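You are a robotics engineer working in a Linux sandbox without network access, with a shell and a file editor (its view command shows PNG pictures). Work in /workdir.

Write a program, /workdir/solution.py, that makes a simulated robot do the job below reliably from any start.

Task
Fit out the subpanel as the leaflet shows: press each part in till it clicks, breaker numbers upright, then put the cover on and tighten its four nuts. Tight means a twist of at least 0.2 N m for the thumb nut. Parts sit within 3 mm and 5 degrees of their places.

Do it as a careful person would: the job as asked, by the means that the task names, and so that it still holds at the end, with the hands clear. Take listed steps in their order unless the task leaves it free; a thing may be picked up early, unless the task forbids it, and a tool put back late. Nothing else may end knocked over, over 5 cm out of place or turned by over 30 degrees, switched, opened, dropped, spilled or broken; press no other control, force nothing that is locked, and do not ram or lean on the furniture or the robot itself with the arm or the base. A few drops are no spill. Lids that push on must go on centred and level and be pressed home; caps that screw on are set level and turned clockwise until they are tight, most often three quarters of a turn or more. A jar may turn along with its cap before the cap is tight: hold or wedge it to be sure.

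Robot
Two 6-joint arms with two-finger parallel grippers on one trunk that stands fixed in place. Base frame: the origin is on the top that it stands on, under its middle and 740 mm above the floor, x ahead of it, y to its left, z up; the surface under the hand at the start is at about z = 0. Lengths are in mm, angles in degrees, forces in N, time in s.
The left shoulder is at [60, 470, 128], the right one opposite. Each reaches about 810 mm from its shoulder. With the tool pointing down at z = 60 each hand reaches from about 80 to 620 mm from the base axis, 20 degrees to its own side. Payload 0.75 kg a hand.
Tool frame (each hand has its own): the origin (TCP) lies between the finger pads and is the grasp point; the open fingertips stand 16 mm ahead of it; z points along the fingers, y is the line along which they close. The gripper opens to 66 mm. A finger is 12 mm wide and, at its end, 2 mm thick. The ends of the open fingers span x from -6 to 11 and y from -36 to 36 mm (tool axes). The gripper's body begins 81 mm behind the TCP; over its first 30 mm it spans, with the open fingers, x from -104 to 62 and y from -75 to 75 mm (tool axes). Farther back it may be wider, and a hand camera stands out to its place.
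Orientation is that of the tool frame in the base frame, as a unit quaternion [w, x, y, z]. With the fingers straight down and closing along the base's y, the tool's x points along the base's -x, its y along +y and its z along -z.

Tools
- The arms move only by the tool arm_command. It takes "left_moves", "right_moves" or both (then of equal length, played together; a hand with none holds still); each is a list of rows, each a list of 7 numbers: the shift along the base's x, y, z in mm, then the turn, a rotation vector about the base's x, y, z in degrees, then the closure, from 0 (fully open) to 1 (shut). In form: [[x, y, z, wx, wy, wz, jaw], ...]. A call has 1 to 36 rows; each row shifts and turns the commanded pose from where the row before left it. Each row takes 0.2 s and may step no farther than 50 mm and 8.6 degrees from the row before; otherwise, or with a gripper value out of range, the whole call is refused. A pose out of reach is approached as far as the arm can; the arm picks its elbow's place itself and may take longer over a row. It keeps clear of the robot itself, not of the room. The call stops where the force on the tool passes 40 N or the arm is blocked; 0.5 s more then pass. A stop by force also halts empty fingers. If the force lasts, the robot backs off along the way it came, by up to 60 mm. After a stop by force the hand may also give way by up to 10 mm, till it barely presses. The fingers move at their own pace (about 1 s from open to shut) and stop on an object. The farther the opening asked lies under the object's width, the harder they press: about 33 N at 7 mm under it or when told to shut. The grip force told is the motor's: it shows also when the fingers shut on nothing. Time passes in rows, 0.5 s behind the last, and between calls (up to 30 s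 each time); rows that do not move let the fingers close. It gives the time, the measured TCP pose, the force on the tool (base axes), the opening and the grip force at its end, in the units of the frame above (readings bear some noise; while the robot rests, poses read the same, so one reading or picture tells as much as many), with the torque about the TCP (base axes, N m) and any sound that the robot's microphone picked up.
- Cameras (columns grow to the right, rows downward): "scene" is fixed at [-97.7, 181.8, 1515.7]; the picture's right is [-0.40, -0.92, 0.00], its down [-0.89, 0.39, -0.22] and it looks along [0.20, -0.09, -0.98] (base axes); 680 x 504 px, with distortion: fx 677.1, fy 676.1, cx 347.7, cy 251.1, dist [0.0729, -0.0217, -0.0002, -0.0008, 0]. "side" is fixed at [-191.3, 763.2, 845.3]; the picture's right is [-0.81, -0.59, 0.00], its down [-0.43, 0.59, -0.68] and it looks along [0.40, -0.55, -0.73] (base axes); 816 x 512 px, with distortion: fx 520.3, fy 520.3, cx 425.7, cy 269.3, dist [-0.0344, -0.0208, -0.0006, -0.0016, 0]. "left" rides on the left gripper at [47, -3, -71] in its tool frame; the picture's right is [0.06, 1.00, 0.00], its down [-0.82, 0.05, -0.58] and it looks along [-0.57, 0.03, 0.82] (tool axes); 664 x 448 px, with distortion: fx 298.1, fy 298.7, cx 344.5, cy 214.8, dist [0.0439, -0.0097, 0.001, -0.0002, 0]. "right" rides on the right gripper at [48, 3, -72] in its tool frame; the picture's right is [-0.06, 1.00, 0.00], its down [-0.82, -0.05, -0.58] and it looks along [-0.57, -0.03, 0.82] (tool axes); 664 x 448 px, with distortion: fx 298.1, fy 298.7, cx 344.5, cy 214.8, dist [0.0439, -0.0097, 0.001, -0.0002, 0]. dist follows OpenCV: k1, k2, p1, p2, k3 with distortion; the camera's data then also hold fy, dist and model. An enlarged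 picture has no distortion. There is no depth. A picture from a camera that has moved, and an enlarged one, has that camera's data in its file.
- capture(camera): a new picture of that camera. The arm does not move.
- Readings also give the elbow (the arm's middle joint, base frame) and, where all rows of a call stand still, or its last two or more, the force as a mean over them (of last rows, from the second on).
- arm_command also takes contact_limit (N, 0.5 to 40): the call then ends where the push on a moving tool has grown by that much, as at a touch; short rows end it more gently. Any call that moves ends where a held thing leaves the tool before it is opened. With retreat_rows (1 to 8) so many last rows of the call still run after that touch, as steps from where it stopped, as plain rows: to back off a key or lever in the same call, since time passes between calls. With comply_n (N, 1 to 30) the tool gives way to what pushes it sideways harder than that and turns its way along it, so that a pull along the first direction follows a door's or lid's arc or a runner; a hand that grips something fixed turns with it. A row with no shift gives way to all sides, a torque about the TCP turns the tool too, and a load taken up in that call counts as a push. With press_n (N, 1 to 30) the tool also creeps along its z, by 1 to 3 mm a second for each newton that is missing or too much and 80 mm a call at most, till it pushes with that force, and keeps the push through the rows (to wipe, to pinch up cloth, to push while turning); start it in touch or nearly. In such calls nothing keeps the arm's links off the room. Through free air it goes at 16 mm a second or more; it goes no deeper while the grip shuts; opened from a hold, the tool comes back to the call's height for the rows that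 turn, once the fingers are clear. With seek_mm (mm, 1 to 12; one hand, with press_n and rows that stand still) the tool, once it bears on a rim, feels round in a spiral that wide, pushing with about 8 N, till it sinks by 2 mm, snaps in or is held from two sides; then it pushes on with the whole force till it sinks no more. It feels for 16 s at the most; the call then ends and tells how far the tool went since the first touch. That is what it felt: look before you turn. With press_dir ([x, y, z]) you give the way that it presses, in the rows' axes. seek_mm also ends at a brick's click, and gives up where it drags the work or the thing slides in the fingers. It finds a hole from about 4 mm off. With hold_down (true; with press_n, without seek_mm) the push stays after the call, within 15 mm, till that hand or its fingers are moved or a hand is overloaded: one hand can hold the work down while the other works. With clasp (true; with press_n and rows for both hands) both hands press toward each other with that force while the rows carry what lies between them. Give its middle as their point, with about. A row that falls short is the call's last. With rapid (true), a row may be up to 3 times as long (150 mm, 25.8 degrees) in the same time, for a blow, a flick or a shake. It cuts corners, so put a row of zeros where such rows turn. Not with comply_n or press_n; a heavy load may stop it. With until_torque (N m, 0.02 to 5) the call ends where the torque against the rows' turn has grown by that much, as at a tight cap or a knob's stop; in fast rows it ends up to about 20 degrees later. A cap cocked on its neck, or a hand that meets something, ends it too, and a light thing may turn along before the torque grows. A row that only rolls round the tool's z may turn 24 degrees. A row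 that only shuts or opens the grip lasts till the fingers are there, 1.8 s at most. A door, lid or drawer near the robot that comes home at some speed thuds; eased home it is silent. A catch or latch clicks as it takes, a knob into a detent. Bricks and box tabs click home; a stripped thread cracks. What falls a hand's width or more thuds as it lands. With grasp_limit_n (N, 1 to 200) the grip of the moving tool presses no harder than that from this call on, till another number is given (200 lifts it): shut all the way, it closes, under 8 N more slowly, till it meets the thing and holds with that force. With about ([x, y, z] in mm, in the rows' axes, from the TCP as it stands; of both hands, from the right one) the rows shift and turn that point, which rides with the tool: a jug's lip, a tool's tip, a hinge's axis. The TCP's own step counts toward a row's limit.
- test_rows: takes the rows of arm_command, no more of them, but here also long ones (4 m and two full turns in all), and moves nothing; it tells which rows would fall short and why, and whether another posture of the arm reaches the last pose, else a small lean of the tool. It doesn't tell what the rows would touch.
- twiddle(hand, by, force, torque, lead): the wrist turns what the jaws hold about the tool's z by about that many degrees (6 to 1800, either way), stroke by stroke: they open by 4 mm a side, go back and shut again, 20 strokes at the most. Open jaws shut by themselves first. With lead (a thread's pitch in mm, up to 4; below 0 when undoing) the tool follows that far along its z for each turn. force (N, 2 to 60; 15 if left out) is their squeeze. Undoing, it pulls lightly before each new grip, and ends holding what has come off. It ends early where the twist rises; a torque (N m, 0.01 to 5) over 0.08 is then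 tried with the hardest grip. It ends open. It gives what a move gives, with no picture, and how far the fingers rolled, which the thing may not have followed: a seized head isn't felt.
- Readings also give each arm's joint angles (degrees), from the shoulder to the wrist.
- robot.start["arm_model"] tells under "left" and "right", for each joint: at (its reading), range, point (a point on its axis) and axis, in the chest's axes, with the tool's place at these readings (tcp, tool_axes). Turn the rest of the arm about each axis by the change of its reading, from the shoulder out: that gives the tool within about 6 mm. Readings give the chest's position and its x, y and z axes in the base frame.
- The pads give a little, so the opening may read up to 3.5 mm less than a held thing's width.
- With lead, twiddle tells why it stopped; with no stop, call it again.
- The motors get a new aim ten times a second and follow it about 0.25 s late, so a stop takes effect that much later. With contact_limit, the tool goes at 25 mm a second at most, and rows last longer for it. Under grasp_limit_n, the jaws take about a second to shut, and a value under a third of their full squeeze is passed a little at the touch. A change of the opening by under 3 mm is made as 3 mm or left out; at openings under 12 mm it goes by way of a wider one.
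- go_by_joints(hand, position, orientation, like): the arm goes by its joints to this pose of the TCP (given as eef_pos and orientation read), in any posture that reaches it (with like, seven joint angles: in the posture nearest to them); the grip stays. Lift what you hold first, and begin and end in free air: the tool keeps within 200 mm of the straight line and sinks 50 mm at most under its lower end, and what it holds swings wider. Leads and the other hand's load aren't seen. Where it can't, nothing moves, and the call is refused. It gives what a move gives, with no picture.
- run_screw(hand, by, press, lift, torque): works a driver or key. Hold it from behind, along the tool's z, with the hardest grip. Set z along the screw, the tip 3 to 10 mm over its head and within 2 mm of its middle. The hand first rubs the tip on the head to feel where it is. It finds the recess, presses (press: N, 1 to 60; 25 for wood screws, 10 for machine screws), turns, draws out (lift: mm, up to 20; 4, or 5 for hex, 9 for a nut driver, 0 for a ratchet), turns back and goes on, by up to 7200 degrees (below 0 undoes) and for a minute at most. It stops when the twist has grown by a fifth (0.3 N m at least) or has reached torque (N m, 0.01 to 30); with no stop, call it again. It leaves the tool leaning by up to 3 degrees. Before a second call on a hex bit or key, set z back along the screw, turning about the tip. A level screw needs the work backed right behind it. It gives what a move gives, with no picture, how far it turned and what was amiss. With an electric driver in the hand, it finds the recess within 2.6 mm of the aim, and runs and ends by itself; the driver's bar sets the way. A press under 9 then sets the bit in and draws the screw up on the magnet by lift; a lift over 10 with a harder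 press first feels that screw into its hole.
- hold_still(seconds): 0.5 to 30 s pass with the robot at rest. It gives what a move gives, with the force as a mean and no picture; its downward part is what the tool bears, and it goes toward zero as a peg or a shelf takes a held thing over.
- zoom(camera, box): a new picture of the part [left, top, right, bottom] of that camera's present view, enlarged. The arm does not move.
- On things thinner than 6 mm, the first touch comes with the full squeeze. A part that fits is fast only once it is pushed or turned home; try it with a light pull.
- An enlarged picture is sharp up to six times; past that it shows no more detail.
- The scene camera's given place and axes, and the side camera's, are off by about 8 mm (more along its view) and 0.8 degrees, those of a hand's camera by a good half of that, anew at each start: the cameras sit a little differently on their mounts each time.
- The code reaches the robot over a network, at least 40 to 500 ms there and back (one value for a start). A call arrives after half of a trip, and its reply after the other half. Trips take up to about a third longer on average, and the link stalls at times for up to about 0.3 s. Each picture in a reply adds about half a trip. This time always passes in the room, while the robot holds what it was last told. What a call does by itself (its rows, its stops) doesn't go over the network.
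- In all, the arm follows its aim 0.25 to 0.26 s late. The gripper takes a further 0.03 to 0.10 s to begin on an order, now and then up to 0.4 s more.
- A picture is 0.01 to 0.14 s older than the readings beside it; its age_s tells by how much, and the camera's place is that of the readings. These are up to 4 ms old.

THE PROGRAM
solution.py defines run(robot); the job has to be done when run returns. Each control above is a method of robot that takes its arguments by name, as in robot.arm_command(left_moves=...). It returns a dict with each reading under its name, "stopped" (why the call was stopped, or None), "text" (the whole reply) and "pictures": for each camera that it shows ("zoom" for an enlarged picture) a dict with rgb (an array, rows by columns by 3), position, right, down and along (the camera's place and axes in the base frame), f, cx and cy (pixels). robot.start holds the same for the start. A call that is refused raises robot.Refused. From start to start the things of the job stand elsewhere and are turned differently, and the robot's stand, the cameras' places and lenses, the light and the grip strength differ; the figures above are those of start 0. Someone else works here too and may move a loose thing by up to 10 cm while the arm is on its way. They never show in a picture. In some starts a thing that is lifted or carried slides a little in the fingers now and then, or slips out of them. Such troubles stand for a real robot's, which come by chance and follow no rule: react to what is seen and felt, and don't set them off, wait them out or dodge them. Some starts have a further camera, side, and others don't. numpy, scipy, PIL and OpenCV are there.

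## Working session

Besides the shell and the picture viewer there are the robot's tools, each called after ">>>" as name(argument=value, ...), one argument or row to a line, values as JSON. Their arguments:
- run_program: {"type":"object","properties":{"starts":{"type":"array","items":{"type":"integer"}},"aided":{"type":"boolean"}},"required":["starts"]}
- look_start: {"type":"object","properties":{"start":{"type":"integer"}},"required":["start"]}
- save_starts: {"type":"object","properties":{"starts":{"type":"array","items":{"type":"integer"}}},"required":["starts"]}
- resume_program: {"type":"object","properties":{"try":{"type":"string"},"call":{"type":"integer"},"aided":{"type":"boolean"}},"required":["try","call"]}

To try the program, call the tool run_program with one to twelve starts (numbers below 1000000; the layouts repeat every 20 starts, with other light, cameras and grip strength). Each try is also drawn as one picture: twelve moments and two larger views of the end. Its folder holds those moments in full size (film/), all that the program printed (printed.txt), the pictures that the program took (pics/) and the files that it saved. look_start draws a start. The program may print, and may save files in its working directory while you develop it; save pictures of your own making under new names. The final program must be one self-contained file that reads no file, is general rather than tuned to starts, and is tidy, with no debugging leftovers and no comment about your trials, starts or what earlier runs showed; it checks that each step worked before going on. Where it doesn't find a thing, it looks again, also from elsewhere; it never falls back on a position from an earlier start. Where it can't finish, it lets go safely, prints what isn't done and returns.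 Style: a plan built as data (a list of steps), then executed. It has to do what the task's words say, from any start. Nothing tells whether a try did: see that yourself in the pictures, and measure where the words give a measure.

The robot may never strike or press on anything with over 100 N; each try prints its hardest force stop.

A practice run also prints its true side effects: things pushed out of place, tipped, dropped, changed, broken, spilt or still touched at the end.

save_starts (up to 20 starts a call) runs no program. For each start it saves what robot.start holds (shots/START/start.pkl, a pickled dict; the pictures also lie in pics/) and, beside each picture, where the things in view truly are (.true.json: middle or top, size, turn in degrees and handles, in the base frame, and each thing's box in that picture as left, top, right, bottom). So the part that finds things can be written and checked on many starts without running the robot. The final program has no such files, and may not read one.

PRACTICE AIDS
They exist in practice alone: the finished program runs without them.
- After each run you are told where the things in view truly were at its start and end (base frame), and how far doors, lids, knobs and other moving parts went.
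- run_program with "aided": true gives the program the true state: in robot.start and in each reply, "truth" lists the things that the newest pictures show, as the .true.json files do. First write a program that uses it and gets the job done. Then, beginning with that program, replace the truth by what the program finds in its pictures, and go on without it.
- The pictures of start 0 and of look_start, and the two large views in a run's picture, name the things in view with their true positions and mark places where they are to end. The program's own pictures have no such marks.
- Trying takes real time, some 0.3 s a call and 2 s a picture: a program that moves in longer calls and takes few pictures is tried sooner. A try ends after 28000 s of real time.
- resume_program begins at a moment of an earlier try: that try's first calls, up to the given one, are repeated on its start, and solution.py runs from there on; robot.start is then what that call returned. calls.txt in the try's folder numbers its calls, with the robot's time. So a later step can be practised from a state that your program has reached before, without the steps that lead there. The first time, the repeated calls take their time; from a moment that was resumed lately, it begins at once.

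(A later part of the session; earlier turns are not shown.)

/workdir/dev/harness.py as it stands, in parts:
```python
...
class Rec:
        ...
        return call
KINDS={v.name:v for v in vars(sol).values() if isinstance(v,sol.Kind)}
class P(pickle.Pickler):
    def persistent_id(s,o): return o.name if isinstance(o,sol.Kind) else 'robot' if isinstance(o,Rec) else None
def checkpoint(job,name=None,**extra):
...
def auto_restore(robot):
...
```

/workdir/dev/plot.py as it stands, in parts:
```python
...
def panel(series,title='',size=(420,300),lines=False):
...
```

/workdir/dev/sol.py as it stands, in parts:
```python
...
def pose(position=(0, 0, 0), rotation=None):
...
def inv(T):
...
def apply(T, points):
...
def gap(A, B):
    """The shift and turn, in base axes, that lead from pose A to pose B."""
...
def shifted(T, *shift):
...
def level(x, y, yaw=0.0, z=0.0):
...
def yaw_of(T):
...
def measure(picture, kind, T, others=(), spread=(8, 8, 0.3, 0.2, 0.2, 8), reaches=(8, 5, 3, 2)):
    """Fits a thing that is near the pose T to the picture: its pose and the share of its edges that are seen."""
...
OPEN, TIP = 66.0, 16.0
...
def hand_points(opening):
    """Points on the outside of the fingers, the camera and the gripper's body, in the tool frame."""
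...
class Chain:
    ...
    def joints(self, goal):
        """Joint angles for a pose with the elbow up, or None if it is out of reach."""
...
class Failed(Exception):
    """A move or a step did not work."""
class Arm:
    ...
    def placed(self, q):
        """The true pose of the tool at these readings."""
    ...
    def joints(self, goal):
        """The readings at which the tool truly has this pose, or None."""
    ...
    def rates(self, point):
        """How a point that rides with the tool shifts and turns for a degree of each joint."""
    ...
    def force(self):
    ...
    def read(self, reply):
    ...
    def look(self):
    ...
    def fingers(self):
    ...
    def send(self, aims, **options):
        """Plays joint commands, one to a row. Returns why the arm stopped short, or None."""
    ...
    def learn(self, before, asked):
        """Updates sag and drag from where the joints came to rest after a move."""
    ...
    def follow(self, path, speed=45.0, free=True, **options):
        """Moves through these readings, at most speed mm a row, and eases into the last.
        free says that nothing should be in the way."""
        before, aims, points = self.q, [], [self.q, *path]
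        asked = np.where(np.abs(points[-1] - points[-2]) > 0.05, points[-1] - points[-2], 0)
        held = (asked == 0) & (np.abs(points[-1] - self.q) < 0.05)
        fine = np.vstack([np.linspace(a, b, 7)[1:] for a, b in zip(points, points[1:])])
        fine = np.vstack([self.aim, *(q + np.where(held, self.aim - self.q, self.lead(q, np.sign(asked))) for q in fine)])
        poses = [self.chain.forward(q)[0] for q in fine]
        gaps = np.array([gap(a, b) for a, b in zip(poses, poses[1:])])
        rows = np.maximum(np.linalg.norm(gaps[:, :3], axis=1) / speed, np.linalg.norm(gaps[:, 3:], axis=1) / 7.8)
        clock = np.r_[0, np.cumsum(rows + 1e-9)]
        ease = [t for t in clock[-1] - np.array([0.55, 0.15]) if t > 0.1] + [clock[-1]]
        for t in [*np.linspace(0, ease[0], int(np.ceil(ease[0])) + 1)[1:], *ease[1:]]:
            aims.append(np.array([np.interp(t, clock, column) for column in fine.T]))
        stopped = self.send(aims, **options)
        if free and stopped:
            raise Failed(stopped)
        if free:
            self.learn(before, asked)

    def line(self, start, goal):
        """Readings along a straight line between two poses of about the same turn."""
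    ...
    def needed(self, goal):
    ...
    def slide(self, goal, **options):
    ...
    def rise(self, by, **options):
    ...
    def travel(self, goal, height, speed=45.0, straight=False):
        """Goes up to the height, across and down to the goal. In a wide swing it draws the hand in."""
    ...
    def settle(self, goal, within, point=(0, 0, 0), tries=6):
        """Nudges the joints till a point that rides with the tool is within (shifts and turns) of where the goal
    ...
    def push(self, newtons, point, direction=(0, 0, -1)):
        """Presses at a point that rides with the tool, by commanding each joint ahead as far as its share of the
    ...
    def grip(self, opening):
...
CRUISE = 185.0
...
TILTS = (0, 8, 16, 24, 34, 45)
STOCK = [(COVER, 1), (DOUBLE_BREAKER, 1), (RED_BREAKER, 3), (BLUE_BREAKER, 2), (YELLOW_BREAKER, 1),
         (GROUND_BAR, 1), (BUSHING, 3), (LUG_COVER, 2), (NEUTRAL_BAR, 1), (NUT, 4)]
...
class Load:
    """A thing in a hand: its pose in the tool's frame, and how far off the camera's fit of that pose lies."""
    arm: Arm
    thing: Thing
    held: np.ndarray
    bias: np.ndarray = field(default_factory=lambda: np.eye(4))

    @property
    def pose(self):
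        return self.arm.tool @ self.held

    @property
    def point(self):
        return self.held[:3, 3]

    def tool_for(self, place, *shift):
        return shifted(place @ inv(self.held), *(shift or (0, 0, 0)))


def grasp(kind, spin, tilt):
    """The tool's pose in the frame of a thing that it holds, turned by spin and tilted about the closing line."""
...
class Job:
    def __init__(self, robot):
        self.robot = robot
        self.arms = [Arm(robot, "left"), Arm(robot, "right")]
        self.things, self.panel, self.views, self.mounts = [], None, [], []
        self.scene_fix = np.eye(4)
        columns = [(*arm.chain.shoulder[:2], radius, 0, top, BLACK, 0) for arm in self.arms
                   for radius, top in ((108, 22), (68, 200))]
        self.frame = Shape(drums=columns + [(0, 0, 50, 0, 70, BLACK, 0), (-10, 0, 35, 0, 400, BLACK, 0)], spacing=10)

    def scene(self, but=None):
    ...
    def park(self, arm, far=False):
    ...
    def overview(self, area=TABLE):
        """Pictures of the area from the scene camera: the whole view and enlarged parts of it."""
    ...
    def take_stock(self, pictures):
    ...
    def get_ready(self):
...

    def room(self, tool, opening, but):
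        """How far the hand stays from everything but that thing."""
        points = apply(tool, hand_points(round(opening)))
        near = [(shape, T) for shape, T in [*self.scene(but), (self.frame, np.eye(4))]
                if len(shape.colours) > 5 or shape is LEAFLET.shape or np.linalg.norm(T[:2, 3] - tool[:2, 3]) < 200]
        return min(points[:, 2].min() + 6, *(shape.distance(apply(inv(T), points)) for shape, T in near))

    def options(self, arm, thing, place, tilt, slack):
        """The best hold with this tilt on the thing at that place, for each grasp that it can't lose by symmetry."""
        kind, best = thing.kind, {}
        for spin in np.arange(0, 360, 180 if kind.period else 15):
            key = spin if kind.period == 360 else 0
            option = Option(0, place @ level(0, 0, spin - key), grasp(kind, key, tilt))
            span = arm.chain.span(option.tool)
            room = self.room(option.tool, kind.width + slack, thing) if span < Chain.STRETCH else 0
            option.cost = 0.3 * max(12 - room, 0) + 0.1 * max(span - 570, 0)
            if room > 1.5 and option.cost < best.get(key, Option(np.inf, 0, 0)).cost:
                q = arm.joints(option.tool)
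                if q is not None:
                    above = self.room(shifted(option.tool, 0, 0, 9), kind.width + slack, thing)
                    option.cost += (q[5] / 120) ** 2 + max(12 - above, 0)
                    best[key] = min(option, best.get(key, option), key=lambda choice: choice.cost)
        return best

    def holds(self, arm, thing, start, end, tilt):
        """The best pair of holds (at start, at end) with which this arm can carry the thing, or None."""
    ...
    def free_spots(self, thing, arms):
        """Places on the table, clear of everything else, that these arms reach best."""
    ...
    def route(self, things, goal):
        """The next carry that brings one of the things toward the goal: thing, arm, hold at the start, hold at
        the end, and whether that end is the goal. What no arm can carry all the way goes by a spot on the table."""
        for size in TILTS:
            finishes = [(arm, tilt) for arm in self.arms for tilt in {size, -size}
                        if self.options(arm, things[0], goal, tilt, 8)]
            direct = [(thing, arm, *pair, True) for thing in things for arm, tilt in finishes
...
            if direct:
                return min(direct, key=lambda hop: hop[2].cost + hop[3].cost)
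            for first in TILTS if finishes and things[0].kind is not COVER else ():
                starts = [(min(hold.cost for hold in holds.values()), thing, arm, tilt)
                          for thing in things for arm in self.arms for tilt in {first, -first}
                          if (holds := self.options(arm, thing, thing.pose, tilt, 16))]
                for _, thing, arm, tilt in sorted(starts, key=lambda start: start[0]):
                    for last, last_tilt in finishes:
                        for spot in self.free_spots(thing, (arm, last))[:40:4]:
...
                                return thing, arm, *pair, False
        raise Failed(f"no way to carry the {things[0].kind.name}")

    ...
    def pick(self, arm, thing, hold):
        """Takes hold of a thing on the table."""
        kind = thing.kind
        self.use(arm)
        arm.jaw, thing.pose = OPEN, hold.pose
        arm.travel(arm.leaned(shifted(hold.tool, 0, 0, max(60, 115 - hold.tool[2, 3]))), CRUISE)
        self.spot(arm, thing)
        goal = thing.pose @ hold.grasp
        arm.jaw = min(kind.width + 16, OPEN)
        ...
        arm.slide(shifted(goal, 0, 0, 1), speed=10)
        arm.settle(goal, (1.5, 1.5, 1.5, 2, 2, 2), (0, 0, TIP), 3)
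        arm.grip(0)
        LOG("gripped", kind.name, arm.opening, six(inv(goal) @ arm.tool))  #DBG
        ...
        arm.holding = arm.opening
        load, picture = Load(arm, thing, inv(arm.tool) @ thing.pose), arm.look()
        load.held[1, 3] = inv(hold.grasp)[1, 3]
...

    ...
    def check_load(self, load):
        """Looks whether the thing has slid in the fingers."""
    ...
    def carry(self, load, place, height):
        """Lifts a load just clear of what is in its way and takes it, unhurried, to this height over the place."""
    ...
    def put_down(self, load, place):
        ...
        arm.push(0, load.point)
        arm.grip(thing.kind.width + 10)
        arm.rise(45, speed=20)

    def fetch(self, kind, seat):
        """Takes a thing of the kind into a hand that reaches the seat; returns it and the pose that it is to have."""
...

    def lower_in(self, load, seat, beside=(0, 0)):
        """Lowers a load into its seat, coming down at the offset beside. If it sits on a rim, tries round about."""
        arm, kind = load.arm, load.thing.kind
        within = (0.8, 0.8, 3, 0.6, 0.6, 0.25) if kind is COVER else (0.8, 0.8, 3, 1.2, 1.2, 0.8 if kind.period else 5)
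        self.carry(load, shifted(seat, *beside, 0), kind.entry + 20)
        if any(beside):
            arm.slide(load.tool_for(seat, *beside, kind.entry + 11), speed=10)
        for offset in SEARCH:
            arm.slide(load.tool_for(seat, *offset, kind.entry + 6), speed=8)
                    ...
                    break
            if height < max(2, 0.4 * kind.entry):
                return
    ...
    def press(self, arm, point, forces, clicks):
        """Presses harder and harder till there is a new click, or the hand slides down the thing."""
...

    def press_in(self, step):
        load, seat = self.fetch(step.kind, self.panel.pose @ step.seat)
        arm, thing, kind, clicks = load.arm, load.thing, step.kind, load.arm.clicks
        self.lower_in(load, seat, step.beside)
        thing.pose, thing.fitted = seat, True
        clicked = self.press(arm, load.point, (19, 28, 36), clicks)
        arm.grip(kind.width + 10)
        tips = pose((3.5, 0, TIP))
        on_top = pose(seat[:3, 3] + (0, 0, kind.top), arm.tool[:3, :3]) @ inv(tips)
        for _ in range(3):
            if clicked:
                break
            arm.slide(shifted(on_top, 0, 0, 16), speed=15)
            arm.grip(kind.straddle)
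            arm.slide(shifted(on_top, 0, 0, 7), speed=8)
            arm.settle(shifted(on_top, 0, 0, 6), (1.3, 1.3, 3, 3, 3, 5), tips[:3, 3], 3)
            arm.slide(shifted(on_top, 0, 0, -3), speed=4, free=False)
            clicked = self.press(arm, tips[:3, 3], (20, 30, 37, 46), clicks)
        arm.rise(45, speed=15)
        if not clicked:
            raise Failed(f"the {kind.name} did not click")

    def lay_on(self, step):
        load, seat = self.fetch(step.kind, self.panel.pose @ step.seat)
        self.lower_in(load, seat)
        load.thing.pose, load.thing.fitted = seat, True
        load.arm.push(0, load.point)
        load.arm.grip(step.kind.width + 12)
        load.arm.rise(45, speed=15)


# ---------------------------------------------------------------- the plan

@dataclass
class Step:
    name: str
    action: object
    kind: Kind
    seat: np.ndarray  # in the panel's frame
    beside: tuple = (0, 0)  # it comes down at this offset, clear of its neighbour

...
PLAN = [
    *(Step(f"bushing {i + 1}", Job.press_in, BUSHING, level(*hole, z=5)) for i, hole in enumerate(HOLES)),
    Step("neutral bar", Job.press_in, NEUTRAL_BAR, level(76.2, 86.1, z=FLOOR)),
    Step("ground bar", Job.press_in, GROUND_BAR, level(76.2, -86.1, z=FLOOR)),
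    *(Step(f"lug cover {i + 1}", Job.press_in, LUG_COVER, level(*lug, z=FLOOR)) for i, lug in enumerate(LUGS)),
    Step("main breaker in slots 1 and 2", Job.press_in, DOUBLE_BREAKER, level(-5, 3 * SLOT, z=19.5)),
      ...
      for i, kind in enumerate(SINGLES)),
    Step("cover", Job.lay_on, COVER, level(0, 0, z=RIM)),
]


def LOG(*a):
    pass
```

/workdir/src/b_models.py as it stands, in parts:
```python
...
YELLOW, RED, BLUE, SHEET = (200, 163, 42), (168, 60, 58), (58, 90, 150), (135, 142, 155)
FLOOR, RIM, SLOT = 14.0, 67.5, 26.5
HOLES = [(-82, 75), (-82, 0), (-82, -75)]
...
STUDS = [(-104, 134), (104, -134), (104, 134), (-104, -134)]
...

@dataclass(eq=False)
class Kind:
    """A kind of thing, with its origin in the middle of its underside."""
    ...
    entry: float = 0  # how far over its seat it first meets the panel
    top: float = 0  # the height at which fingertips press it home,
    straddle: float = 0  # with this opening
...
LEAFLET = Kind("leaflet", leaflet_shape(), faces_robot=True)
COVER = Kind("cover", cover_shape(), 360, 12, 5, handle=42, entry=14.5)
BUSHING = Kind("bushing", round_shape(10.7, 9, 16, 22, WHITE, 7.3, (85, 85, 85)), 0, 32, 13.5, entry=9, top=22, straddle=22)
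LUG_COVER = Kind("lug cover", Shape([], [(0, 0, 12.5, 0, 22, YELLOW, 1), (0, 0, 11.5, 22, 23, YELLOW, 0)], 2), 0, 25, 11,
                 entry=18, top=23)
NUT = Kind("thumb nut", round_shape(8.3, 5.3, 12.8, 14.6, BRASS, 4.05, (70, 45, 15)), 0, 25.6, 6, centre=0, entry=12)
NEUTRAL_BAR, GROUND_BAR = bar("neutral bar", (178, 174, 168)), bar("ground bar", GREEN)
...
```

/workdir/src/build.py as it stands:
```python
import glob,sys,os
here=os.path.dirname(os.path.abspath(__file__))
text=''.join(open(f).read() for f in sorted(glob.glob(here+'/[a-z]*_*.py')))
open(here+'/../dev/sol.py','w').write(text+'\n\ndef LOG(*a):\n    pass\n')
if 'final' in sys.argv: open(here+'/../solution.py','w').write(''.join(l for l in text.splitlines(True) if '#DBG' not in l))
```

View /workdir/dev/o.png

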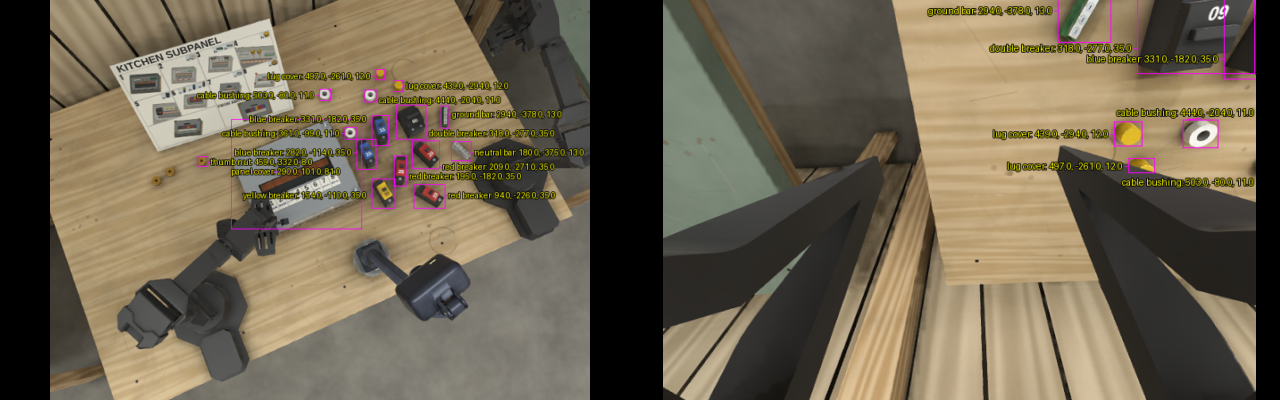

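```bash
cd /workdir && python - <<'E'
p='src/b_models.py'; s=open(p).read()
s=s.replace('0, 25.6, 6, centre=0, entry=12)','0, 25.6, 3.5, entry=14, sunk=12)')
s=s.replace('''    top: float = 0  # the height''','''    sunk: float = 2.5  # and under which height it is in
    top: float = 0  # the height''')
s=s.replace("entry=18, top=23","entry=18, sunk=7, top=23").replace("entry=9, top=22","entry=9, sunk=3.5, top=22").replace("entry=14.5)","entry=14.5, sunk=3)")
open(p,'w').write(s)
p='src/d_arm.py'; s=open(p).read()
s=s.replace("np.linalg.norm(gaps[:, 3:], axis=1) / 7.8)","np.linalg.norm(gaps[:, 3:], axis=1) / spin)")
s=s.replace('''        rows = np.maximum(np.linalg.norm(gaps[:, :3]''','''        spin = 22 if options.get("rapid") else 7.8
        rows = np.maximum(np.linalg.norm(gaps[:, :3]''')
s=s.replace('''        if free:
            self.learn(before, asked)
''','''        if free:
            self.learn(before, asked)
        return stopped
''')
open(p,'w').write(s)
p='src/e_job.py'; s=open(p).read()
s=s.replace("if height < max(2, 0.4 * kind.entry):","if height < kind.sunk:")
open(p,'w').write(s)
E
python src/build.py
cat > solution.py <<'E'
import sys; sys.path.insert(0,'/workdir/dev')
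from harness import *
from sol import *
from harness import LOG
def run(robot):
    job,x=auto_restore(robot)
    load,seat=job.fetch(NUT,job.panel.pose@level(*STUDS[0],z=RIM+2)); arm=load.arm; nut=load.thing
    job.lower_in(load,seat); arm.push(0,load.point)
    checkpoint(job,'nut on',load=load,seat=seat)
    def at(): return gap(seat,load.pose)[:3]
    def height(h):
        T,s=measure(arm.look(),NUT,shifted(seat,0,0,h),[*job.scene(nut),arm.fingers()],(.4,.4,3,.1,.1,.01),(8,5,3,2)); return T[2,3]-seat[2,3],s,T[:2,3]-seat[:2,3]
    G=grasp(NUT,0,0)
    def tool(psi,h): return seat@level(0,0,psi,h)@G
    def path(a,b,h0,h1): n=int(abs(a-b)/30)+2; return [arm.needed(tool(p,h)) for p,h in zip(np.linspace(a,b,n)[1:],np.linspace(h0,h1,n)[1:])]
    h=at()[2]; now=yaw_of(inv(seat)@arm.tool@inv(G)); mid=now-arm.q[5]; LOG('h',h,height(h),now,mid)
    arm.follow(path(now,mid-150,h,h-.5),free=False,rapid=True); LOG('first',at(),arm.q,arm.reply['left_moment'],arm.opening,height(h))
    arm.push(3,load.point,(0,0,1)); LOG('pull',at(),arm.force); arm.push(6,load.point,(0,0,1)); LOG('pull',at(),arm.force); arm.push(0,load.point)
    load.held=inv(G)
    for k in range(14):
        t0=arm.reply['time_s']
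        arm.grip(38); arm.follow(path(mid-150,mid+150,h,h),rapid=True); h,s,d=height(h); a=at()
        if h<1.5: break
        arm.grip(0)
        st=arm.follow(path(mid+150,mid-150,h,h-1),free=False,rapid=True,until_torque=.15)
        LOG('stroke',k,'h',h,s,d,'hand',a,at(),arm.opening,arm.q[5],arm.reply['left_moment'],arm.force,arm.reply['time_s']-t0)
        if st: break
    checkpoint(job,'nut low',load=load,seat=seat)
    psi=yaw_of(inv(seat)@arm.tool@inv(G)); psi=mid+(psi-mid+180)%360-180
    for k in range(2):
        if k: arm.grip(38); arm.follow(path(psi,mid+150,0,0),rapid=True); LOG(height(0)); psi=mid+150
        arm.grip(0)
        while psi>mid-135:
            psi-=15; arm.follow([arm.needed(tool(psi,0.5))],free=False); LOG('slow',arm.q[5],(arm.aim-arm.q)[5],arm.reply['left_moment'][2],arm.opening,at())
E
```

```text
(no output)
```

>>> resume_program(
  try="020_start0",
  call=69,
)

```text
start 0: the program ran to its end; ended at 315 s after 85 calls; force stops 7, the hardest at 45 N; side effects: subpanel nut is still touched; picture: runs/022_start0/film.png
truly, at the start (base frame, mm): panel cover middle [297.0, 490.0, 13.0], turned -90.0 degrees; cable bushing middle [503.0, -80.0, 11.0], turned -121.0 degrees; cable bushing middle [361.0, -99.0, 11.0], turned -86.0 degrees; cable bushing middle [444.0, -204.0, 11.0], turned -82.0 degrees; neutral bar middle [180.0, -375.0, 13.0], turned 20.0 degrees; ground bar middle [294.0, -378.0, 13.0], turned -28.0 degrees; lug cover middle [497.0, -261.0, 12.0], turned -84.0 degrees; lug cover middle [439.0, -294.0, 12.0], turned -85.0 degrees; double breaker middle [318.0, -277.0, 35.0], turned -88.0 degrees; red breaker middle [94.0, -226.0, 35.0], turned -56.0 degrees; blue breaker middle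 [331.0, -182.0, 35.0], turned -100.0 degrees; yellow breaker middle [154.0, -110.0, 35.0], turned -84.0 degrees; red breaker middle [209.0, -271.0, 35.0], turned -71.0 degrees; red breaker middle [195.0, -182.0, 35.0], turned -119.0 degrees; blue breaker middle [282.0, -114.0, 35.0], turned -90.0 degrees; thumb nut middle [459.0, 332.0, 8.0], turned -85.0 degrees
truly, at the end (base frame, mm): panel cover middle [290.0, 101.0, 81.0], turned -90.0 degrees; cable bushing middle [503.0, -80.0, 11.0], turned -121.0 degrees; cable bushing middle [361.0, -99.0, 11.0], turned -86.0 degrees; cable bushing middle [444.0, -204.0, 11.0], turned -82.0 degrees; neutral bar middle [180.0, -375.0, 13.0], turned 20.0 degrees; ground bar middle [294.0, -378.0, 13.0], turned -28.0 degrees; lug cover middle [497.0, -261.0, 12.0], turned -84.0 degrees; lug cover middle [439.0, -294.0, 12.0], turned -85.0 degrees; double breaker middle [318.0, -277.0, 35.0], turned -88.0 degrees; red breaker middle [94.0, -226.0, 35.0], turned -56.0 degrees; blue breaker middle [331.0, -182.0, 35.0], turned -100.0 degrees; yellow breaker middle [154.0, -110.0, 35.0], turned -84.0 degrees; red breaker middle [209.0, -271.0, 35.0], turned -71.0 degrees; red breaker middle [195.0, -182.0, 35.0], turned -119.0 degrees; blue breaker middle [282.0, -114.0, 35.0], turned -90.0 degrees; thumb nut middle [459.0, 332.0, 8.0], turned -85.0 degrees
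```

```bash
cd /workdir; grep -hv 'settle' runs/022*/log.txt | cut -c1-200 | head -90
```

```text
#69 restored /workdir/runs/020_start0/ck_69.pkl 0.1
#69 route thumb nut left True tilt 0.26 0.75 2.55 [546.01 526.06 -85.65] [ 184.48  233.62 -150.04]
#71 spot thumb nut 0.85 0.91 [-0.87 -0.75  0.11  0.01 -0.    2.1 ]
#74 gripped thumb nut 23.4 [-0.54  0.47  0.85  0.02 -0.05 -0.07]
#75 standing 0.67 [-0.21 -0.36 -0.   -0.   -0.   -0.  ] [-0.06 -0.13 -0.23 -2.18 -0.46 -0.  ]
#77 hold thumb nut 0.81 1.38 [ 0.   -0.72  0.61 -3.25  0.14 -0.03]
#83 lower 4 [-0.17  0.9  10.72  0.53  0.23  0.11] [ 0.8  -1.07  2.92]
#84 lower 6 [-0.08  0.9  10.72  0.52  0.24  0.18] [0.22 1.06 9.88]
#85 lower 8 [-0.1   0.85 10.7   0.5   0.31  0.18] [ 0.11  0.04 11.5 ]
#86 checkpoint nut on
#87 h 10.78 (np.float64(9.303962899787194), np.float64(0.8378528849205591), array([0.11, 0.36])) 0.15 -1.63
#89 first [ 1.92 -1.66 10.61] [  63.15  -11.13  128.38   -2.06   62.56 -149.53] [0.02, 0.19, 0.08] 23.4 (np.float64(8.89026893980244), np.float64(0.7358368460207865), array([ 0.18, -0.36]))
#90 pull [ 1.91 -1.59 10.61] [ -0.45   0.31 -13.07]
#91 pull [ 1.91 -1.57 10.6 ] [ -1.34   1.59 -14.64]
#97 stroke 0 h 8.95 0.71 [-0.1  -0.63] hand [-1.08 -1.39 11.66] [ 0.68 -0.68 10.06] 25.0 -149.19 [0.0, 0.08, 0.08] [ 0.  -0.8  4.1] 11.3
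#102 stroke 1 h 8.26 0.75 [-0.07 -0.78] hand [-1.83 -0.8   9.31] [-0.78  0.18  8.16] 23.7 -149.11 [-0.01, 0.1, 0.06] [ 0.2 -2.3  3.8] 12.1
#107 stroke 2 h 7.3 0.75 [-0.33 -0.69] hand [-1.99 -0.47  8.52] [ 0.48 -0.62  7.36] 25.0 -149.49 [-0.01, 0.05, 0.05] [ 0.7 -4.   0.6] 11.7
#112 stroke 3 h 6.1 0.78 [-0.16 -0.71] hand [-1.69 -0.57  6.98] [-0.31 -0.14  5.88] 23.7 -149.49 [-0.19, 0.18, 0.05] [ 1.2 -1.   2.9] 11.5
#117 stroke 4 h 5.1 0.71 [-0.09 -0.86] hand [-2.32  0.36  5.14] [-0.02 -0.35  4.63] 24.8 -149.41 [-0.05, 0.1, 0.01] [-0.6 -2.2  2.2] 11.3
#122 stroke 5 h 4.04 0.67 [-0.24 -0.59] hand [-0.64  0.25  3.83] [ 0.79 -1.    2.6 ] 23.4 -149.31 [-0.13, 0.17, 0.08] [ 2.2 -5.   0.2] 12.3
#127 >> arm_command stopped in row 14 (left hand): the torque grew by the amount asked; the commanded pose is now the measured one ['stopped in row 14 (left hand): the torque grew by the amount asked;
#127 stroke 6 h 3.31 0.68 [-0.16 -0.53] hand [-0.72  0.6   2.81] [-0.58 -0.91  1.88] 24.4 -100.21 [0.0, -0.02, -0.03] [ 0.1 -0.4  0.1] 11.7
#127 checkpoint nut low
#129 slow -114.21 -0.93 0.26 25.4 [ 0.28 -0.33  2.38]
#130 slow -129.72 -0.49 -0.15 24.3 [ 1.89 -0.77  2.27]
#131 slow -144.04 -1.26 0.46 23.8 [ 2.79 -1.67  2.38]
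#134 (np.float64(2.073273949056585), np.float64(0.6351341338617708), array([-0.1 , -0.31]))
#136 slow 134.86 -0.18 0.03 23.7 [-0.7  -2.68  3.53]
#137 slow 120.99 -1.38 0.49 24.3 [-0.64 -2.08  3.64]
#138 slow 105.18 -0.62 0.2 24.6 [-3.75 -4.32  3.71]
#139 slow 90.98 -1.44 0.34 22.9 [-7.5  -4.39  3.6 ]
#140 slow 76.6 -2.04 0.78 22.8 [-9.79 -3.62  3.43]
#141 slow 60.86 -1.26 0.12 18.5 [-13.39   0.31   3.05]
#142 slow 46.17 -1.5 0.17 14.0 [-15.74   5.04   3.5 ]
#143 slow 31.36 -1.6 0.29 9.5 [-15.77   9.39   3.47]
#144 >> arm_command stopped in row 4 (left hand): the held thing left the tool; the commanded pose is now the measured one ['stopped in row 4 (left hand): the held thing left the tool; the commanded p
#144 slow 18.36 0.0 0.0 0.0 [-13.52  15.86   3.69]
#145 >> arm_command stopped in row 4 (left hand): the force on the tool passed its limit at 45 N (the readings are from after the stop); the commanded pose is now the measured one ['stops so far: 1, t
#145 slow 1.81 0.0 -0.02 0.0 [-11.87  16.95   3.43]
#146 >> arm_command stopped in row 4 (left hand): the force on the tool passed its limit at 44 N (the readings are from after the stop); the commanded pose is now the measured one ['stops so far: 2, t
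#146 slow -11.91 0.0 0.0 0.0 [-9.89 18.02  3.46]
#147 >> arm_command stopped in row 4 (left hand): the force on the tool passed its limit at 45 N (the readings are from after the stop); the commanded pose is now the measured one ['stops so far: 3, t
#147 slow -24.83 0.0 -0.04 0.0 [-8.57 19.36  3.74]
#148 >> arm_command stopped in row 5 (left hand): the force on the tool passed its limit at 43 N (the readings are from after the stop); the commanded pose is now the measured one ['stops so far: 4, t
#148 slow -41.61 0.0 0.04 0.0 [-5.53 20.41  3.59]
#149 >> arm_command stopped in row 4 (left hand): the force on the tool passed its limit at 45 N (the readings are from after the stop); the commanded pose is now the measured one ['stops so far: 5, t
#149 slow -57.74 0.0 -0.04 0.0 [-3.36 20.99  3.69]
#150 >> arm_command stopped in row 4 (left hand): the force on the tool passed its limit at 45 N (the readings are from after the stop); the commanded pose is now the measured one ['stops so far: 6, t
#150 slow -73.23 0.0 0.0 0.0 [-1.11 20.73  3.46]
#151 >> arm_command stopped in row 4 (left hand): the force on the tool passed its limit at 42 N (the readings are from after the stop); the commanded pose is now the measured one ['stops so far: 7, t
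#151 slow -88.8 0.0 -0.04 0.0 [ 1.11 19.58  3.57]
#152 >> arm_command None ['stops so far: 7, the hardest at 45 N']
#152 slow -103.81 -0.76 0.06 0.0 [ 3.19 18.29  3.4 ]
#153 >> arm_command None ['stops so far: 7, the hardest at 45 N']
#153 slow -120.09 0.49 -0.01 0.0 [ 4.53 17.65  3.39]
#154 >> arm_command None ['stops so far: 7, the hardest at 45 N']
#154 slow -135.13 0.45 0.01 0.0 [ 5.62 16.75  3.22]
```

```bash
cd /workdir
python - <<'E'
p='src/b_models.py'; s=open(p).read()
s=s.replace('0, 25.6, 3.5, entry=14, sunk=12)','0, 25.6, 3.5, entry=11.8, sunk=9.8)')
s=s.replace('FLOOR, RIM, SLOT = 14.0, 67.5, 26.5','FLOOR, RIM, SLOT, PITCH = 14.0, 67.5, 26.5, 1.25')
open(p,'w').write(s)
p='src/e_job.py'; s=open(p).read()
s=s.replace('''    thing: Thing
    held: np.ndarray
''','''    thing: Thing
    grasp: np.ndarray
    held: np.ndarray
''').replace("Load(arm, thing, inv(arm.tool) @ thing.pose), arm.look()","Load(arm, thing, hold.grasp, inv(arm.tool) @ thing.pose), arm.look()\n        self.load = load")
s=s.replace("self.scene_fix = np.eye(4)\n","self.scene_fix, self.load, self.placed = np.eye(4), None, {}\n")
s=s.replace('''            span = arm.chain.span(option.tool)
''','''            swings = (-35, 35) if kind is NUT and place[2, 3] > RIM else (0,)
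            span = max(arm.chain.span(option.pose @ level(0, 0, swing) @ option.grasp) for swing in swings)
''')
a=s.index('        for size in TILTS:\n'); b=s.index('        raise Failed(f"no way to carry')
s=s[:a]+'''        finishes = lru_cache(None)(lambda size: [(arm, tilt) for arm in self.arms for tilt in {size, -size}
                                                 if self.options(arm, things[0], goal, tilt, 8)])
        for relay, size in WAYS:
            if not relay:
                direct = [(thing, arm, *pair, True) for thing in things for arm, tilt in finishes(size)
                          if (pair := self.holds(arm, thing, thing.pose, goal, tilt))]
                if direct:
                    return min(direct, key=lambda hop: hop[2].cost + hop[3].cost)
            for first in TILTS if relay and finishes(size) and things[0].kind is not COVER else ():
                starts = [(min(hold.cost for hold in holds.values()), thing, arm, tilt)
                          for thing in things for arm in self.arms for tilt in {first, -first}
                          if (holds := self.options(arm, thing, thing.pose, tilt, 16))]
                for _, thing, arm, tilt in sorted(starts, key=lambda start: start[0]):
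                    for last, last_tilt in finishes(size):
                        for spot in self.free_spots(thing, (arm, last))[:40:4]:
                            pair = self.holds(arm, thing, thing.pose, spot, tilt)
                            if pair and self.holds(last, thing, spot, goal, last_tilt):
                                return thing, arm, *pair, False
'''+s[b:]
s=s.replace('''STOCK = [''','''WAYS = [(False, 0), (False, 8), (False, 16), (True, 0), (True, 8), (False, 24), (True, 16), (True, 24),
        (False, 34), (True, 34), (False, 45), (True, 45)]
STOCK = [''')
s=s.replace('''        arm.settle(goal, (1.5, 1.5, 1.5, 2, 2, 2), (0, 0, TIP), 3)
''','''        if arm.tool[2, 3] > goal[2, 3] + 5 and arm.force[2] > 5:
            raise Failed(f"something is in the way at the {kind.name}")
        arm.settle(goal, (1.5, 1.5, 1.5, 2, 2, 2), (0, 0, TIP), 3)
''')
s=s.replace('''    def lower_in(self, load, seat, beside=(0, 0)):
        """Lowers a load into its seat, coming down at the offset beside. If it sits on a rim, tries round about."""
''','''    def bring(self, step):
        """Brings a thing into the step's seat; returns the load and that seat."""
        load, seat = self.fetch(step.kind, self.panel.pose @ step.seat)
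        self.carry(load, shifted(seat, *step.beside, 0), step.kind.entry + 20)
        if any(step.beside):
            load.arm.slide(load.tool_for(seat, *step.beside, step.kind.entry + 11), speed=10)
        self.lower_in(load, seat)
        return load, seat

    def leave(self, step, load, seat):
        load.thing.pose, load.thing.fitted = seat, True
        self.load, self.placed[step] = None, load

    def lower_in(self, load, seat):
        """Lowers a load into its seat. If it comes to sit on a rim, tries again round about."""
''')
s=s.replace('''        self.carry(load, shifted(seat, *beside, 0), kind.entry + 20)
        if any(beside):
            arm.slide(load.tool_for(seat, *beside, kind.entry + 11), speed=10)
''','')
s=s.replace('''        arm.grip(thing.kind.width + 10)
        arm.rise(45, speed=20)
''','''        arm.grip(thing.kind.width + 10)
        self.load = None
        arm.rise(45, speed=20)
''')
a=s.index('    def press_in(self, step):')
s=s[:a]+'''    def press_in(self, step):
        """Sets a part in and presses till it clicks: with the holding fingers first, then on its top."""
        kind, clicked = step.kind, False
        if step not in self.placed:
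            load, seat = self.bring(step)
            self.leave(step, load, seat)
            clicked = self.press(load.arm, load.point, (19, 28, 36), load.arm.clicks - (load.arm.clicks > load.clicks))
            load.arm.grip(kind.width + 10)
        load = self.placed[step]
        arm, tips = load.arm, pose((3.5, 0, TIP))
        on_top = pose(load.thing.pose[:3, 3] + (0, 0, kind.top), (load.thing.pose @ load.grasp)[:3, :3]) @ inv(tips)
        for _ in range(0 if clicked else 2):
            arm.travel(shifted(on_top, 0, 0, 16), 0 if np.linalg.norm(gap(arm.tool, on_top)[:2]) < 20 else CRUISE)
            arm.grip(kind.straddle)
            arm.slide(shifted(on_top, 0, 0, 7), speed=8)
            arm.settle(shifted(on_top, 0, 0, 6), (1.3, 1.3, 3, 3, 3, 5), tips[:3, 3], 3)
            arm.slide(shifted(on_top, 0, 0, -3), speed=4, free=False)
            if clicked := self.press(arm, tips[:3, 3], (20, 30, 37, 46), load.clicks):
                break
        arm.rise(45, speed=15)
        if not clicked:
            raise Failed(f"the {kind.name} did not click")

    def lay_on(self, step):
        load, seat = self.bring(step)
        self.leave(step, load, seat)
        load.arm.push(0, load.point)
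        load.arm.grip(step.kind.width + 12)
        load.arm.rise(45, speed=15)

    # -------- nuts

    def free_spins(self, load, seat):
        """How far the hand can turn about the stud with its hold on the nut: clockwise and the other way."""
        ends = []
        for direction in (-10, 10):
            spin, roll = 0, load.arm.needed(seat @ load.grasp)[5]
            while abs(spin) < 300:
                tools = [seat @ level(0, 0, spin + direction, z) @ load.grasp for z in (0, NUT.entry)]
                readings = [load.arm.joints(tool) for tool in tools]
                if any(q is None or abs(q[5]) > 160 or abs(q[5] - roll) > 40 for q in readings) \\
                        or self.room(tools[0], NUT.width + 12, load.thing, 0) < 3:
                    break
                spin, roll = spin + direction, readings[0][5]
            ends.append(spin)
        return ends

    def swing(self, load, seat, start, end, height, sink=0.0, **options):
        """Turns the hand about the stud from one spin to another, with the nut at this height over its seat."""
        shares = np.linspace(0, 1, int(abs(end - start) / 20) + 2)[1:]
        path = [load.arm.needed(seat @ level(0, 0, start + s * (end - start), height - s * sink) @ load.grasp)
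                for s in shares]
        return load.arm.follow(path, 20, rapid=load.grasp[2, 2] < -0.999, **options)

    def nut_height(self, load, seat, height):
        arm = load.arm
        T, score = measure(arm.look(), NUT, shifted(seat, 0, 0, height), [*self.scene(load.thing), arm.fingers()],
                           (0.4, 0.4, 2, 0.1, 0.1, 0.01), (8, 5, 3, 2))
        LOG("nut", score, gap(seat, T)[:3], "hand", gap(seat, arm.tool @ inv(load.grasp))[:3])  #DBG
        if score < 0.35:
            raise Failed("the thumb nut is not on its stud")
        return T[2, 3] - seat[2, 3]

    def twist(self, arm):
        return arm.reply[arm.side + "_moment"][2]

    def holds_twist(self, arm, needed):
        """Leans on the gripped nut with the wrist, a little more each time; returns whether it stands that twist."""
        clockwise = -np.sign(arm.rates((0, 0, 0))[5, 5]) * np.eye(6)[5]
        arm.aim, most = arm.aim, 0
        for _ in range(10):
            arm.send([arm.aim + 0.9 * clockwise] * 2)
            LOG("twist", self.twist(arm), arm.q[5], arm.aim[5] - arm.q[5], arm.opening)  #DBG
            if self.twist(arm) >= needed:
                return True
        return False

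    def screw_on(self, step):
        """Starts a nut on its stud, runs it down stroke by stroke and tightens it."""
        if step not in self.placed:
            load, seat = self.bring(step)
            for attempt in range(4):
                low = self.free_spins(load, seat)[0]
                load.arm.push(0, load.point)
                height = load.pose[2, 3] - seat[2, 3]
                self.swing(load, seat, 0, low, height, 1.5, free=False)
                seat, height = seat @ level(0, 0, low), load.pose[2, 3]
                load.arm.push(2, load.point, (0, 0, 1))
                LOG("pull", load.pose[2, 3] - height, load.arm.force)  #DBG
                if load.pose[2, 3] < height + 1.2:
                    break
                load.arm.rise(12, speed=8)
                seat = seat @ level(0, 0, self.free_spins(load, seat)[1] / 2)
                load.arm.travel(load.tool_for(seat, 0, 0, NUT.entry + 12), 0)
                self.check_load(load)
                self.lower_in(load, seat)
            self.leave(step, load, seat)
            load.arm.push(0, load.point)
        load = self.placed[step]
        arm, seat = load.arm, load.thing.pose
        (low, high), spin, height, drags = self.free_spins(load, seat), 0, 7.0, []
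        if np.linalg.norm(gap(arm.tool, seat @ load.grasp)[:2]) > 20:
            arm.travel(shifted(seat @ load.grasp, 0, 0, 40), CRUISE)
            height = self.nut_height(load, seat, 4)
            arm.slide(shifted(seat @ load.grasp, 0, 0, height), speed=10)
        LOG("spins", low, high)  #DBG
        for stroke in range(int(3600 / max(high - low, 60))):
            arm.grip(NUT.width + 12)
            self.swing(load, seat, spin, high, height)
            if stroke % max(1, round(250 / (high - low))) == 0:
                height = self.nut_height(load, seat, height)
            arm.settle(seat @ level(0, 0, high, height) @ load.grasp, (2, 2, 2, 3, 3, 9), (0, 0, TIP), 2)
            arm.grip(0)
            if not -4 < arm.opening - NUT.width < 3:
                raise Failed("the fingers missed the thumb nut")
            if height < 1 and self.holds_twist(arm, np.median(drags or [0.1]) + 0.28):
                break
            sink = min(PITCH * (high - low) / 360, max(height, 0))
            stopped = self.swing(load, seat, high, low, height, sink, free=False, until_torque=0.15)
            turned = yaw_of(inv(seat @ level(0, 0, high)) @ arm.tool @ inv(load.grasp))
            spin = high - (-turned + 20) % 360 + 20 if stopped else low
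            height -= sink * (high - spin) / (high - low)
            drags += [] if stopped else [self.twist(arm)]
            LOG("stroke", stroke, height, spin, stopped, self.twist(arm), arm.opening)  #DBG
            arm.push(0, load.point) if stopped else None
        else:
            raise Failed("the thumb nut does not get tight")
        arm.push(0, load.point)
        arm.grip(NUT.width + 12)
        arm.rise(45, speed=15)

    # -------- setbacks

    def let_go(self):
        """Puts down what a hand still holds and takes both hands up."""
        load, self.load = self.load, None
        if load and load.arm.holding:
            arm, thing = load.arm, load.thing
            arm.push(0, load.point)
            spots = [thing.pose, *self.free_spots(thing, [arm])]
            self.put_down(load, next(T for T in spots if arm.joints(load.tool_for(T)) is not None))
        for arm in self.arms:
            if arm.tool[2, 3] < CRUISE - 5:
                arm.push(0, (0, 0, 0))
                arm.grip(max(arm.jaw, arm.opening + 10))
                arm.rise(CRUISE - arm.tool[2, 3], speed=20, free=False)

    def look_again(self):
        """Finds the loose things anew."""
        self.let_go()
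        for arm in self.arms:
            arm.jaw = OPEN
            self.park(arm)
            self.park(arm, far=True)
        self.things = [thing for thing in self.things if thing.fitted]
        pictures = self.overview()
        for arm in self.arms:
            self.park(arm)
        self.take_stock(pictures)
'''
s=s.replace("clicked = self.press(load.arm, load.point, (19, 28, 36), load.arm.clicks - (load.arm.clicks > load.clicks))","clicked = self.press(load.arm, load.point, (19, 28, 36), load.clicks)")
s=s.replace("        arm.aim, most = arm.aim, 0\n","")
s=s.replace('''    held: np.ndarray
    bias''','''    held: np.ndarray
    clicks: int
    bias''').replace("inv(arm.tool) @ thing.pose), arm.look()","inv(arm.tool) @ thing.pose, arm.clicks), arm.look()")
s=s.replace('''    def room(self, tool, opening, but):
        """How far the hand stays from everything but that thing."""
        points = apply(tool, hand_points(round(opening)))
''','''    def room(self, tool, opening, but, tips=True):
        """How far the hand, with or without its fingertips, stays from everything but that thing."""
        points = hand_points(round(opening))
        points = apply(tool, points if tips else points[points[:, 2] < 5])
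''').replace("load.thing, 0) < 3","load.thing, False) < 3")
open(p,'w').write(s)
p='src/z_plan.py'; s=open(p).read()
s=s.replace('@dataclass\nclass Step','@dataclass(eq=False)\nclass Step')
s=s.replace('''level(0, 0, z=RIM)),
]
''','''level(0, 0, z=RIM)),
    *(Step(f"thumb nut {i + 1}", Job.screw_on, NUT, level(*stud, z=71.7)) for i, stud in enumerate(STUDS)),
]


def carry_out(job, step):
    """Does a step, looking afresh after each setback; returns whether it worked."""
    for _ in range(4):
        try:
            step.action(job, step)
            return True
        except Failed as reason:
            print(f"{step.name}: {reason}")
            LOG("FAILED", step.name, reason)  #DBG
            CHECKPOINT(job, "failed", step=PLAN.index(step), failed=True)  #DBG
            job.look_again()
    return False
''')
open(p,'w').write(s)
p='dev/harness.py'; s=open(p).read()
s=s.replace("o.name if isinstance(o,sol.Kind) else","o.name if isinstance(o,(sol.Kind,sol.Step)) else").replace("if isinstance(v,sol.Kind)}","if isinstance(v,sol.Kind)}; KINDS.update({'step '+v.name:v for v in sol.PLAN})").replace("return o.name if isinstance(o,(sol.Kind,sol.Step))","return 'step '+o.name if isinstance(o,sol.Step) else o.name if isinstance(o,sol.Kind)")
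open(p,'w').write(s)
E
cat > dev/main.py <<'E'
from harness import *
from sol import *
from harness import LOG
import traceback
def steps(job,first=0,last=99,skip=()):
    for i,step in list(enumerate(PLAN))[first:last]:
        if i in skip: continue
        checkpoint(job,step.name,step=i)
        try:
            if not carry_out(job,step): print('GAVE UP',step.name); LOG('GAVE UP',step.name); return
        except Exception: LOG(traceback.format_exc()); print('CRASH at',step.name); return
    checkpoint(job,'end',step=i+1)
    for arm in job.arms: job.park(arm)
    print('DONE')
def fresh(robot,last=99,skip=()):
    job=Job(Rec(robot)); job.get_ready(); steps(job,0,last,skip)
def resume(robot,n=99,skip=()):
    job,x=auto_restore(robot)
    for k,v in dict(load=None,placed={}).items(): job.__dict__.setdefault(k,v)
    if x.get('failed'): job.look_again()
    steps(job,x['step'],x['step']+n,skip)
E
python src/build.py
cat > solution.py <<'E'
import sys; sys.path.insert(0,'/workdir/dev')
import main
def run(robot): main.resume(robot)
E
```

```text
(no output)
```

>>> resume_program(
  try="020_start0",
  call=69,
)

```text
start 0: the program ran to its end; ended at 1163 s after 656 calls; force stops 0; side effects: none; picture: runs/023_start0/film.png
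truly, at the start (base frame, mm): panel cover middle [297.0, 490.0, 13.0], turned -90.0 degrees; cable bushing middle [503.0, -80.0, 11.0], turned -121.0 degrees; cable bushing middle [361.0, -99.0, 11.0], turned -86.0 degrees; cable bushing middle [444.0, -204.0, 11.0], turned -82.0 degrees; neutral bar middle [180.0, -375.0, 13.0], turned 20.0 degrees; ground bar middle [294.0, -378.0, 13.0], turned -28.0 degrees; lug cover middle [497.0, -261.0, 12.0], turned -84.0 degrees; lug cover middle [439.0, -294.0, 12.0], turned -85.0 degrees; double breaker middle [318.0, -277.0, 35.0], turned -88.0 degrees; red breaker middle [94.0, -226.0, 35.0], turned -56.0 degrees; blue breaker middle [331.0, -182.0, 35.0], turned -100.0 degrees; yellow breaker middle [154.0, -110.0, 35.0], turned -84.0 degrees; red breaker middle [209.0, -271.0, 35.0], turned -71.0 degrees; red breaker middle [195.0, -182.0, 35.0], turned -119.0 degrees; blue breaker middle [282.0, -114.0, 35.0], turned -90.0 degrees; thumb nut middle [459.0, 332.0, 8.0], turned -85.0 degrees
truly, at the end (base frame, mm): panel cover middle [290.0, 101.0, 81.0], turned -90.0 degrees; cable bushing middle [503.0, -80.0, 11.0], turned -121.0 degrees; cable bushing middle [361.0, -99.0, 11.0], turned -86.0 degrees; cable bushing middle [444.0, -204.0, 11.0], turned -82.0 degrees; neutral bar middle [180.0, -375.0, 13.0], turned 20.0 degrees; ground bar middle [294.0, -378.0, 13.0], turned -28.0 degrees; lug cover middle [497.0, -261.0, 12.0], turned -84.0 degrees; lug cover middle [439.0, -294.0, 12.0], turned -85.0 degrees; double breaker middle [318.0, -277.0, 35.0], turned -88.0 degrees; red breaker middle [94.0, -226.0, 35.0], turned -56.0 degrees; blue breaker middle [331.0, -182.0, 35.0], turned -100.0 degrees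; yellow breaker middle [154.0, -110.0, 35.0], turned -84.0 degrees; red breaker middle [209.0, -271.0, 35.0], turned -71.0 degrees; red breaker middle [195.0, -182.0, 35.0], turned -119.0 degrees; blue breaker middle [282.0, -114.0, 35.0], turned -90.0 degrees; thumb nut middle [459.0, 332.0, 8.0], turned -85.0 degrees
thumb nut 1: the thumb nut does not get tight
thumb nut 1: the fingers missed the thumb nut
thumb nut 1: the thumb nut does not get tight
thumb nut 1: the thumb nut does not get tight
GAVE UP thumb nut 1
```

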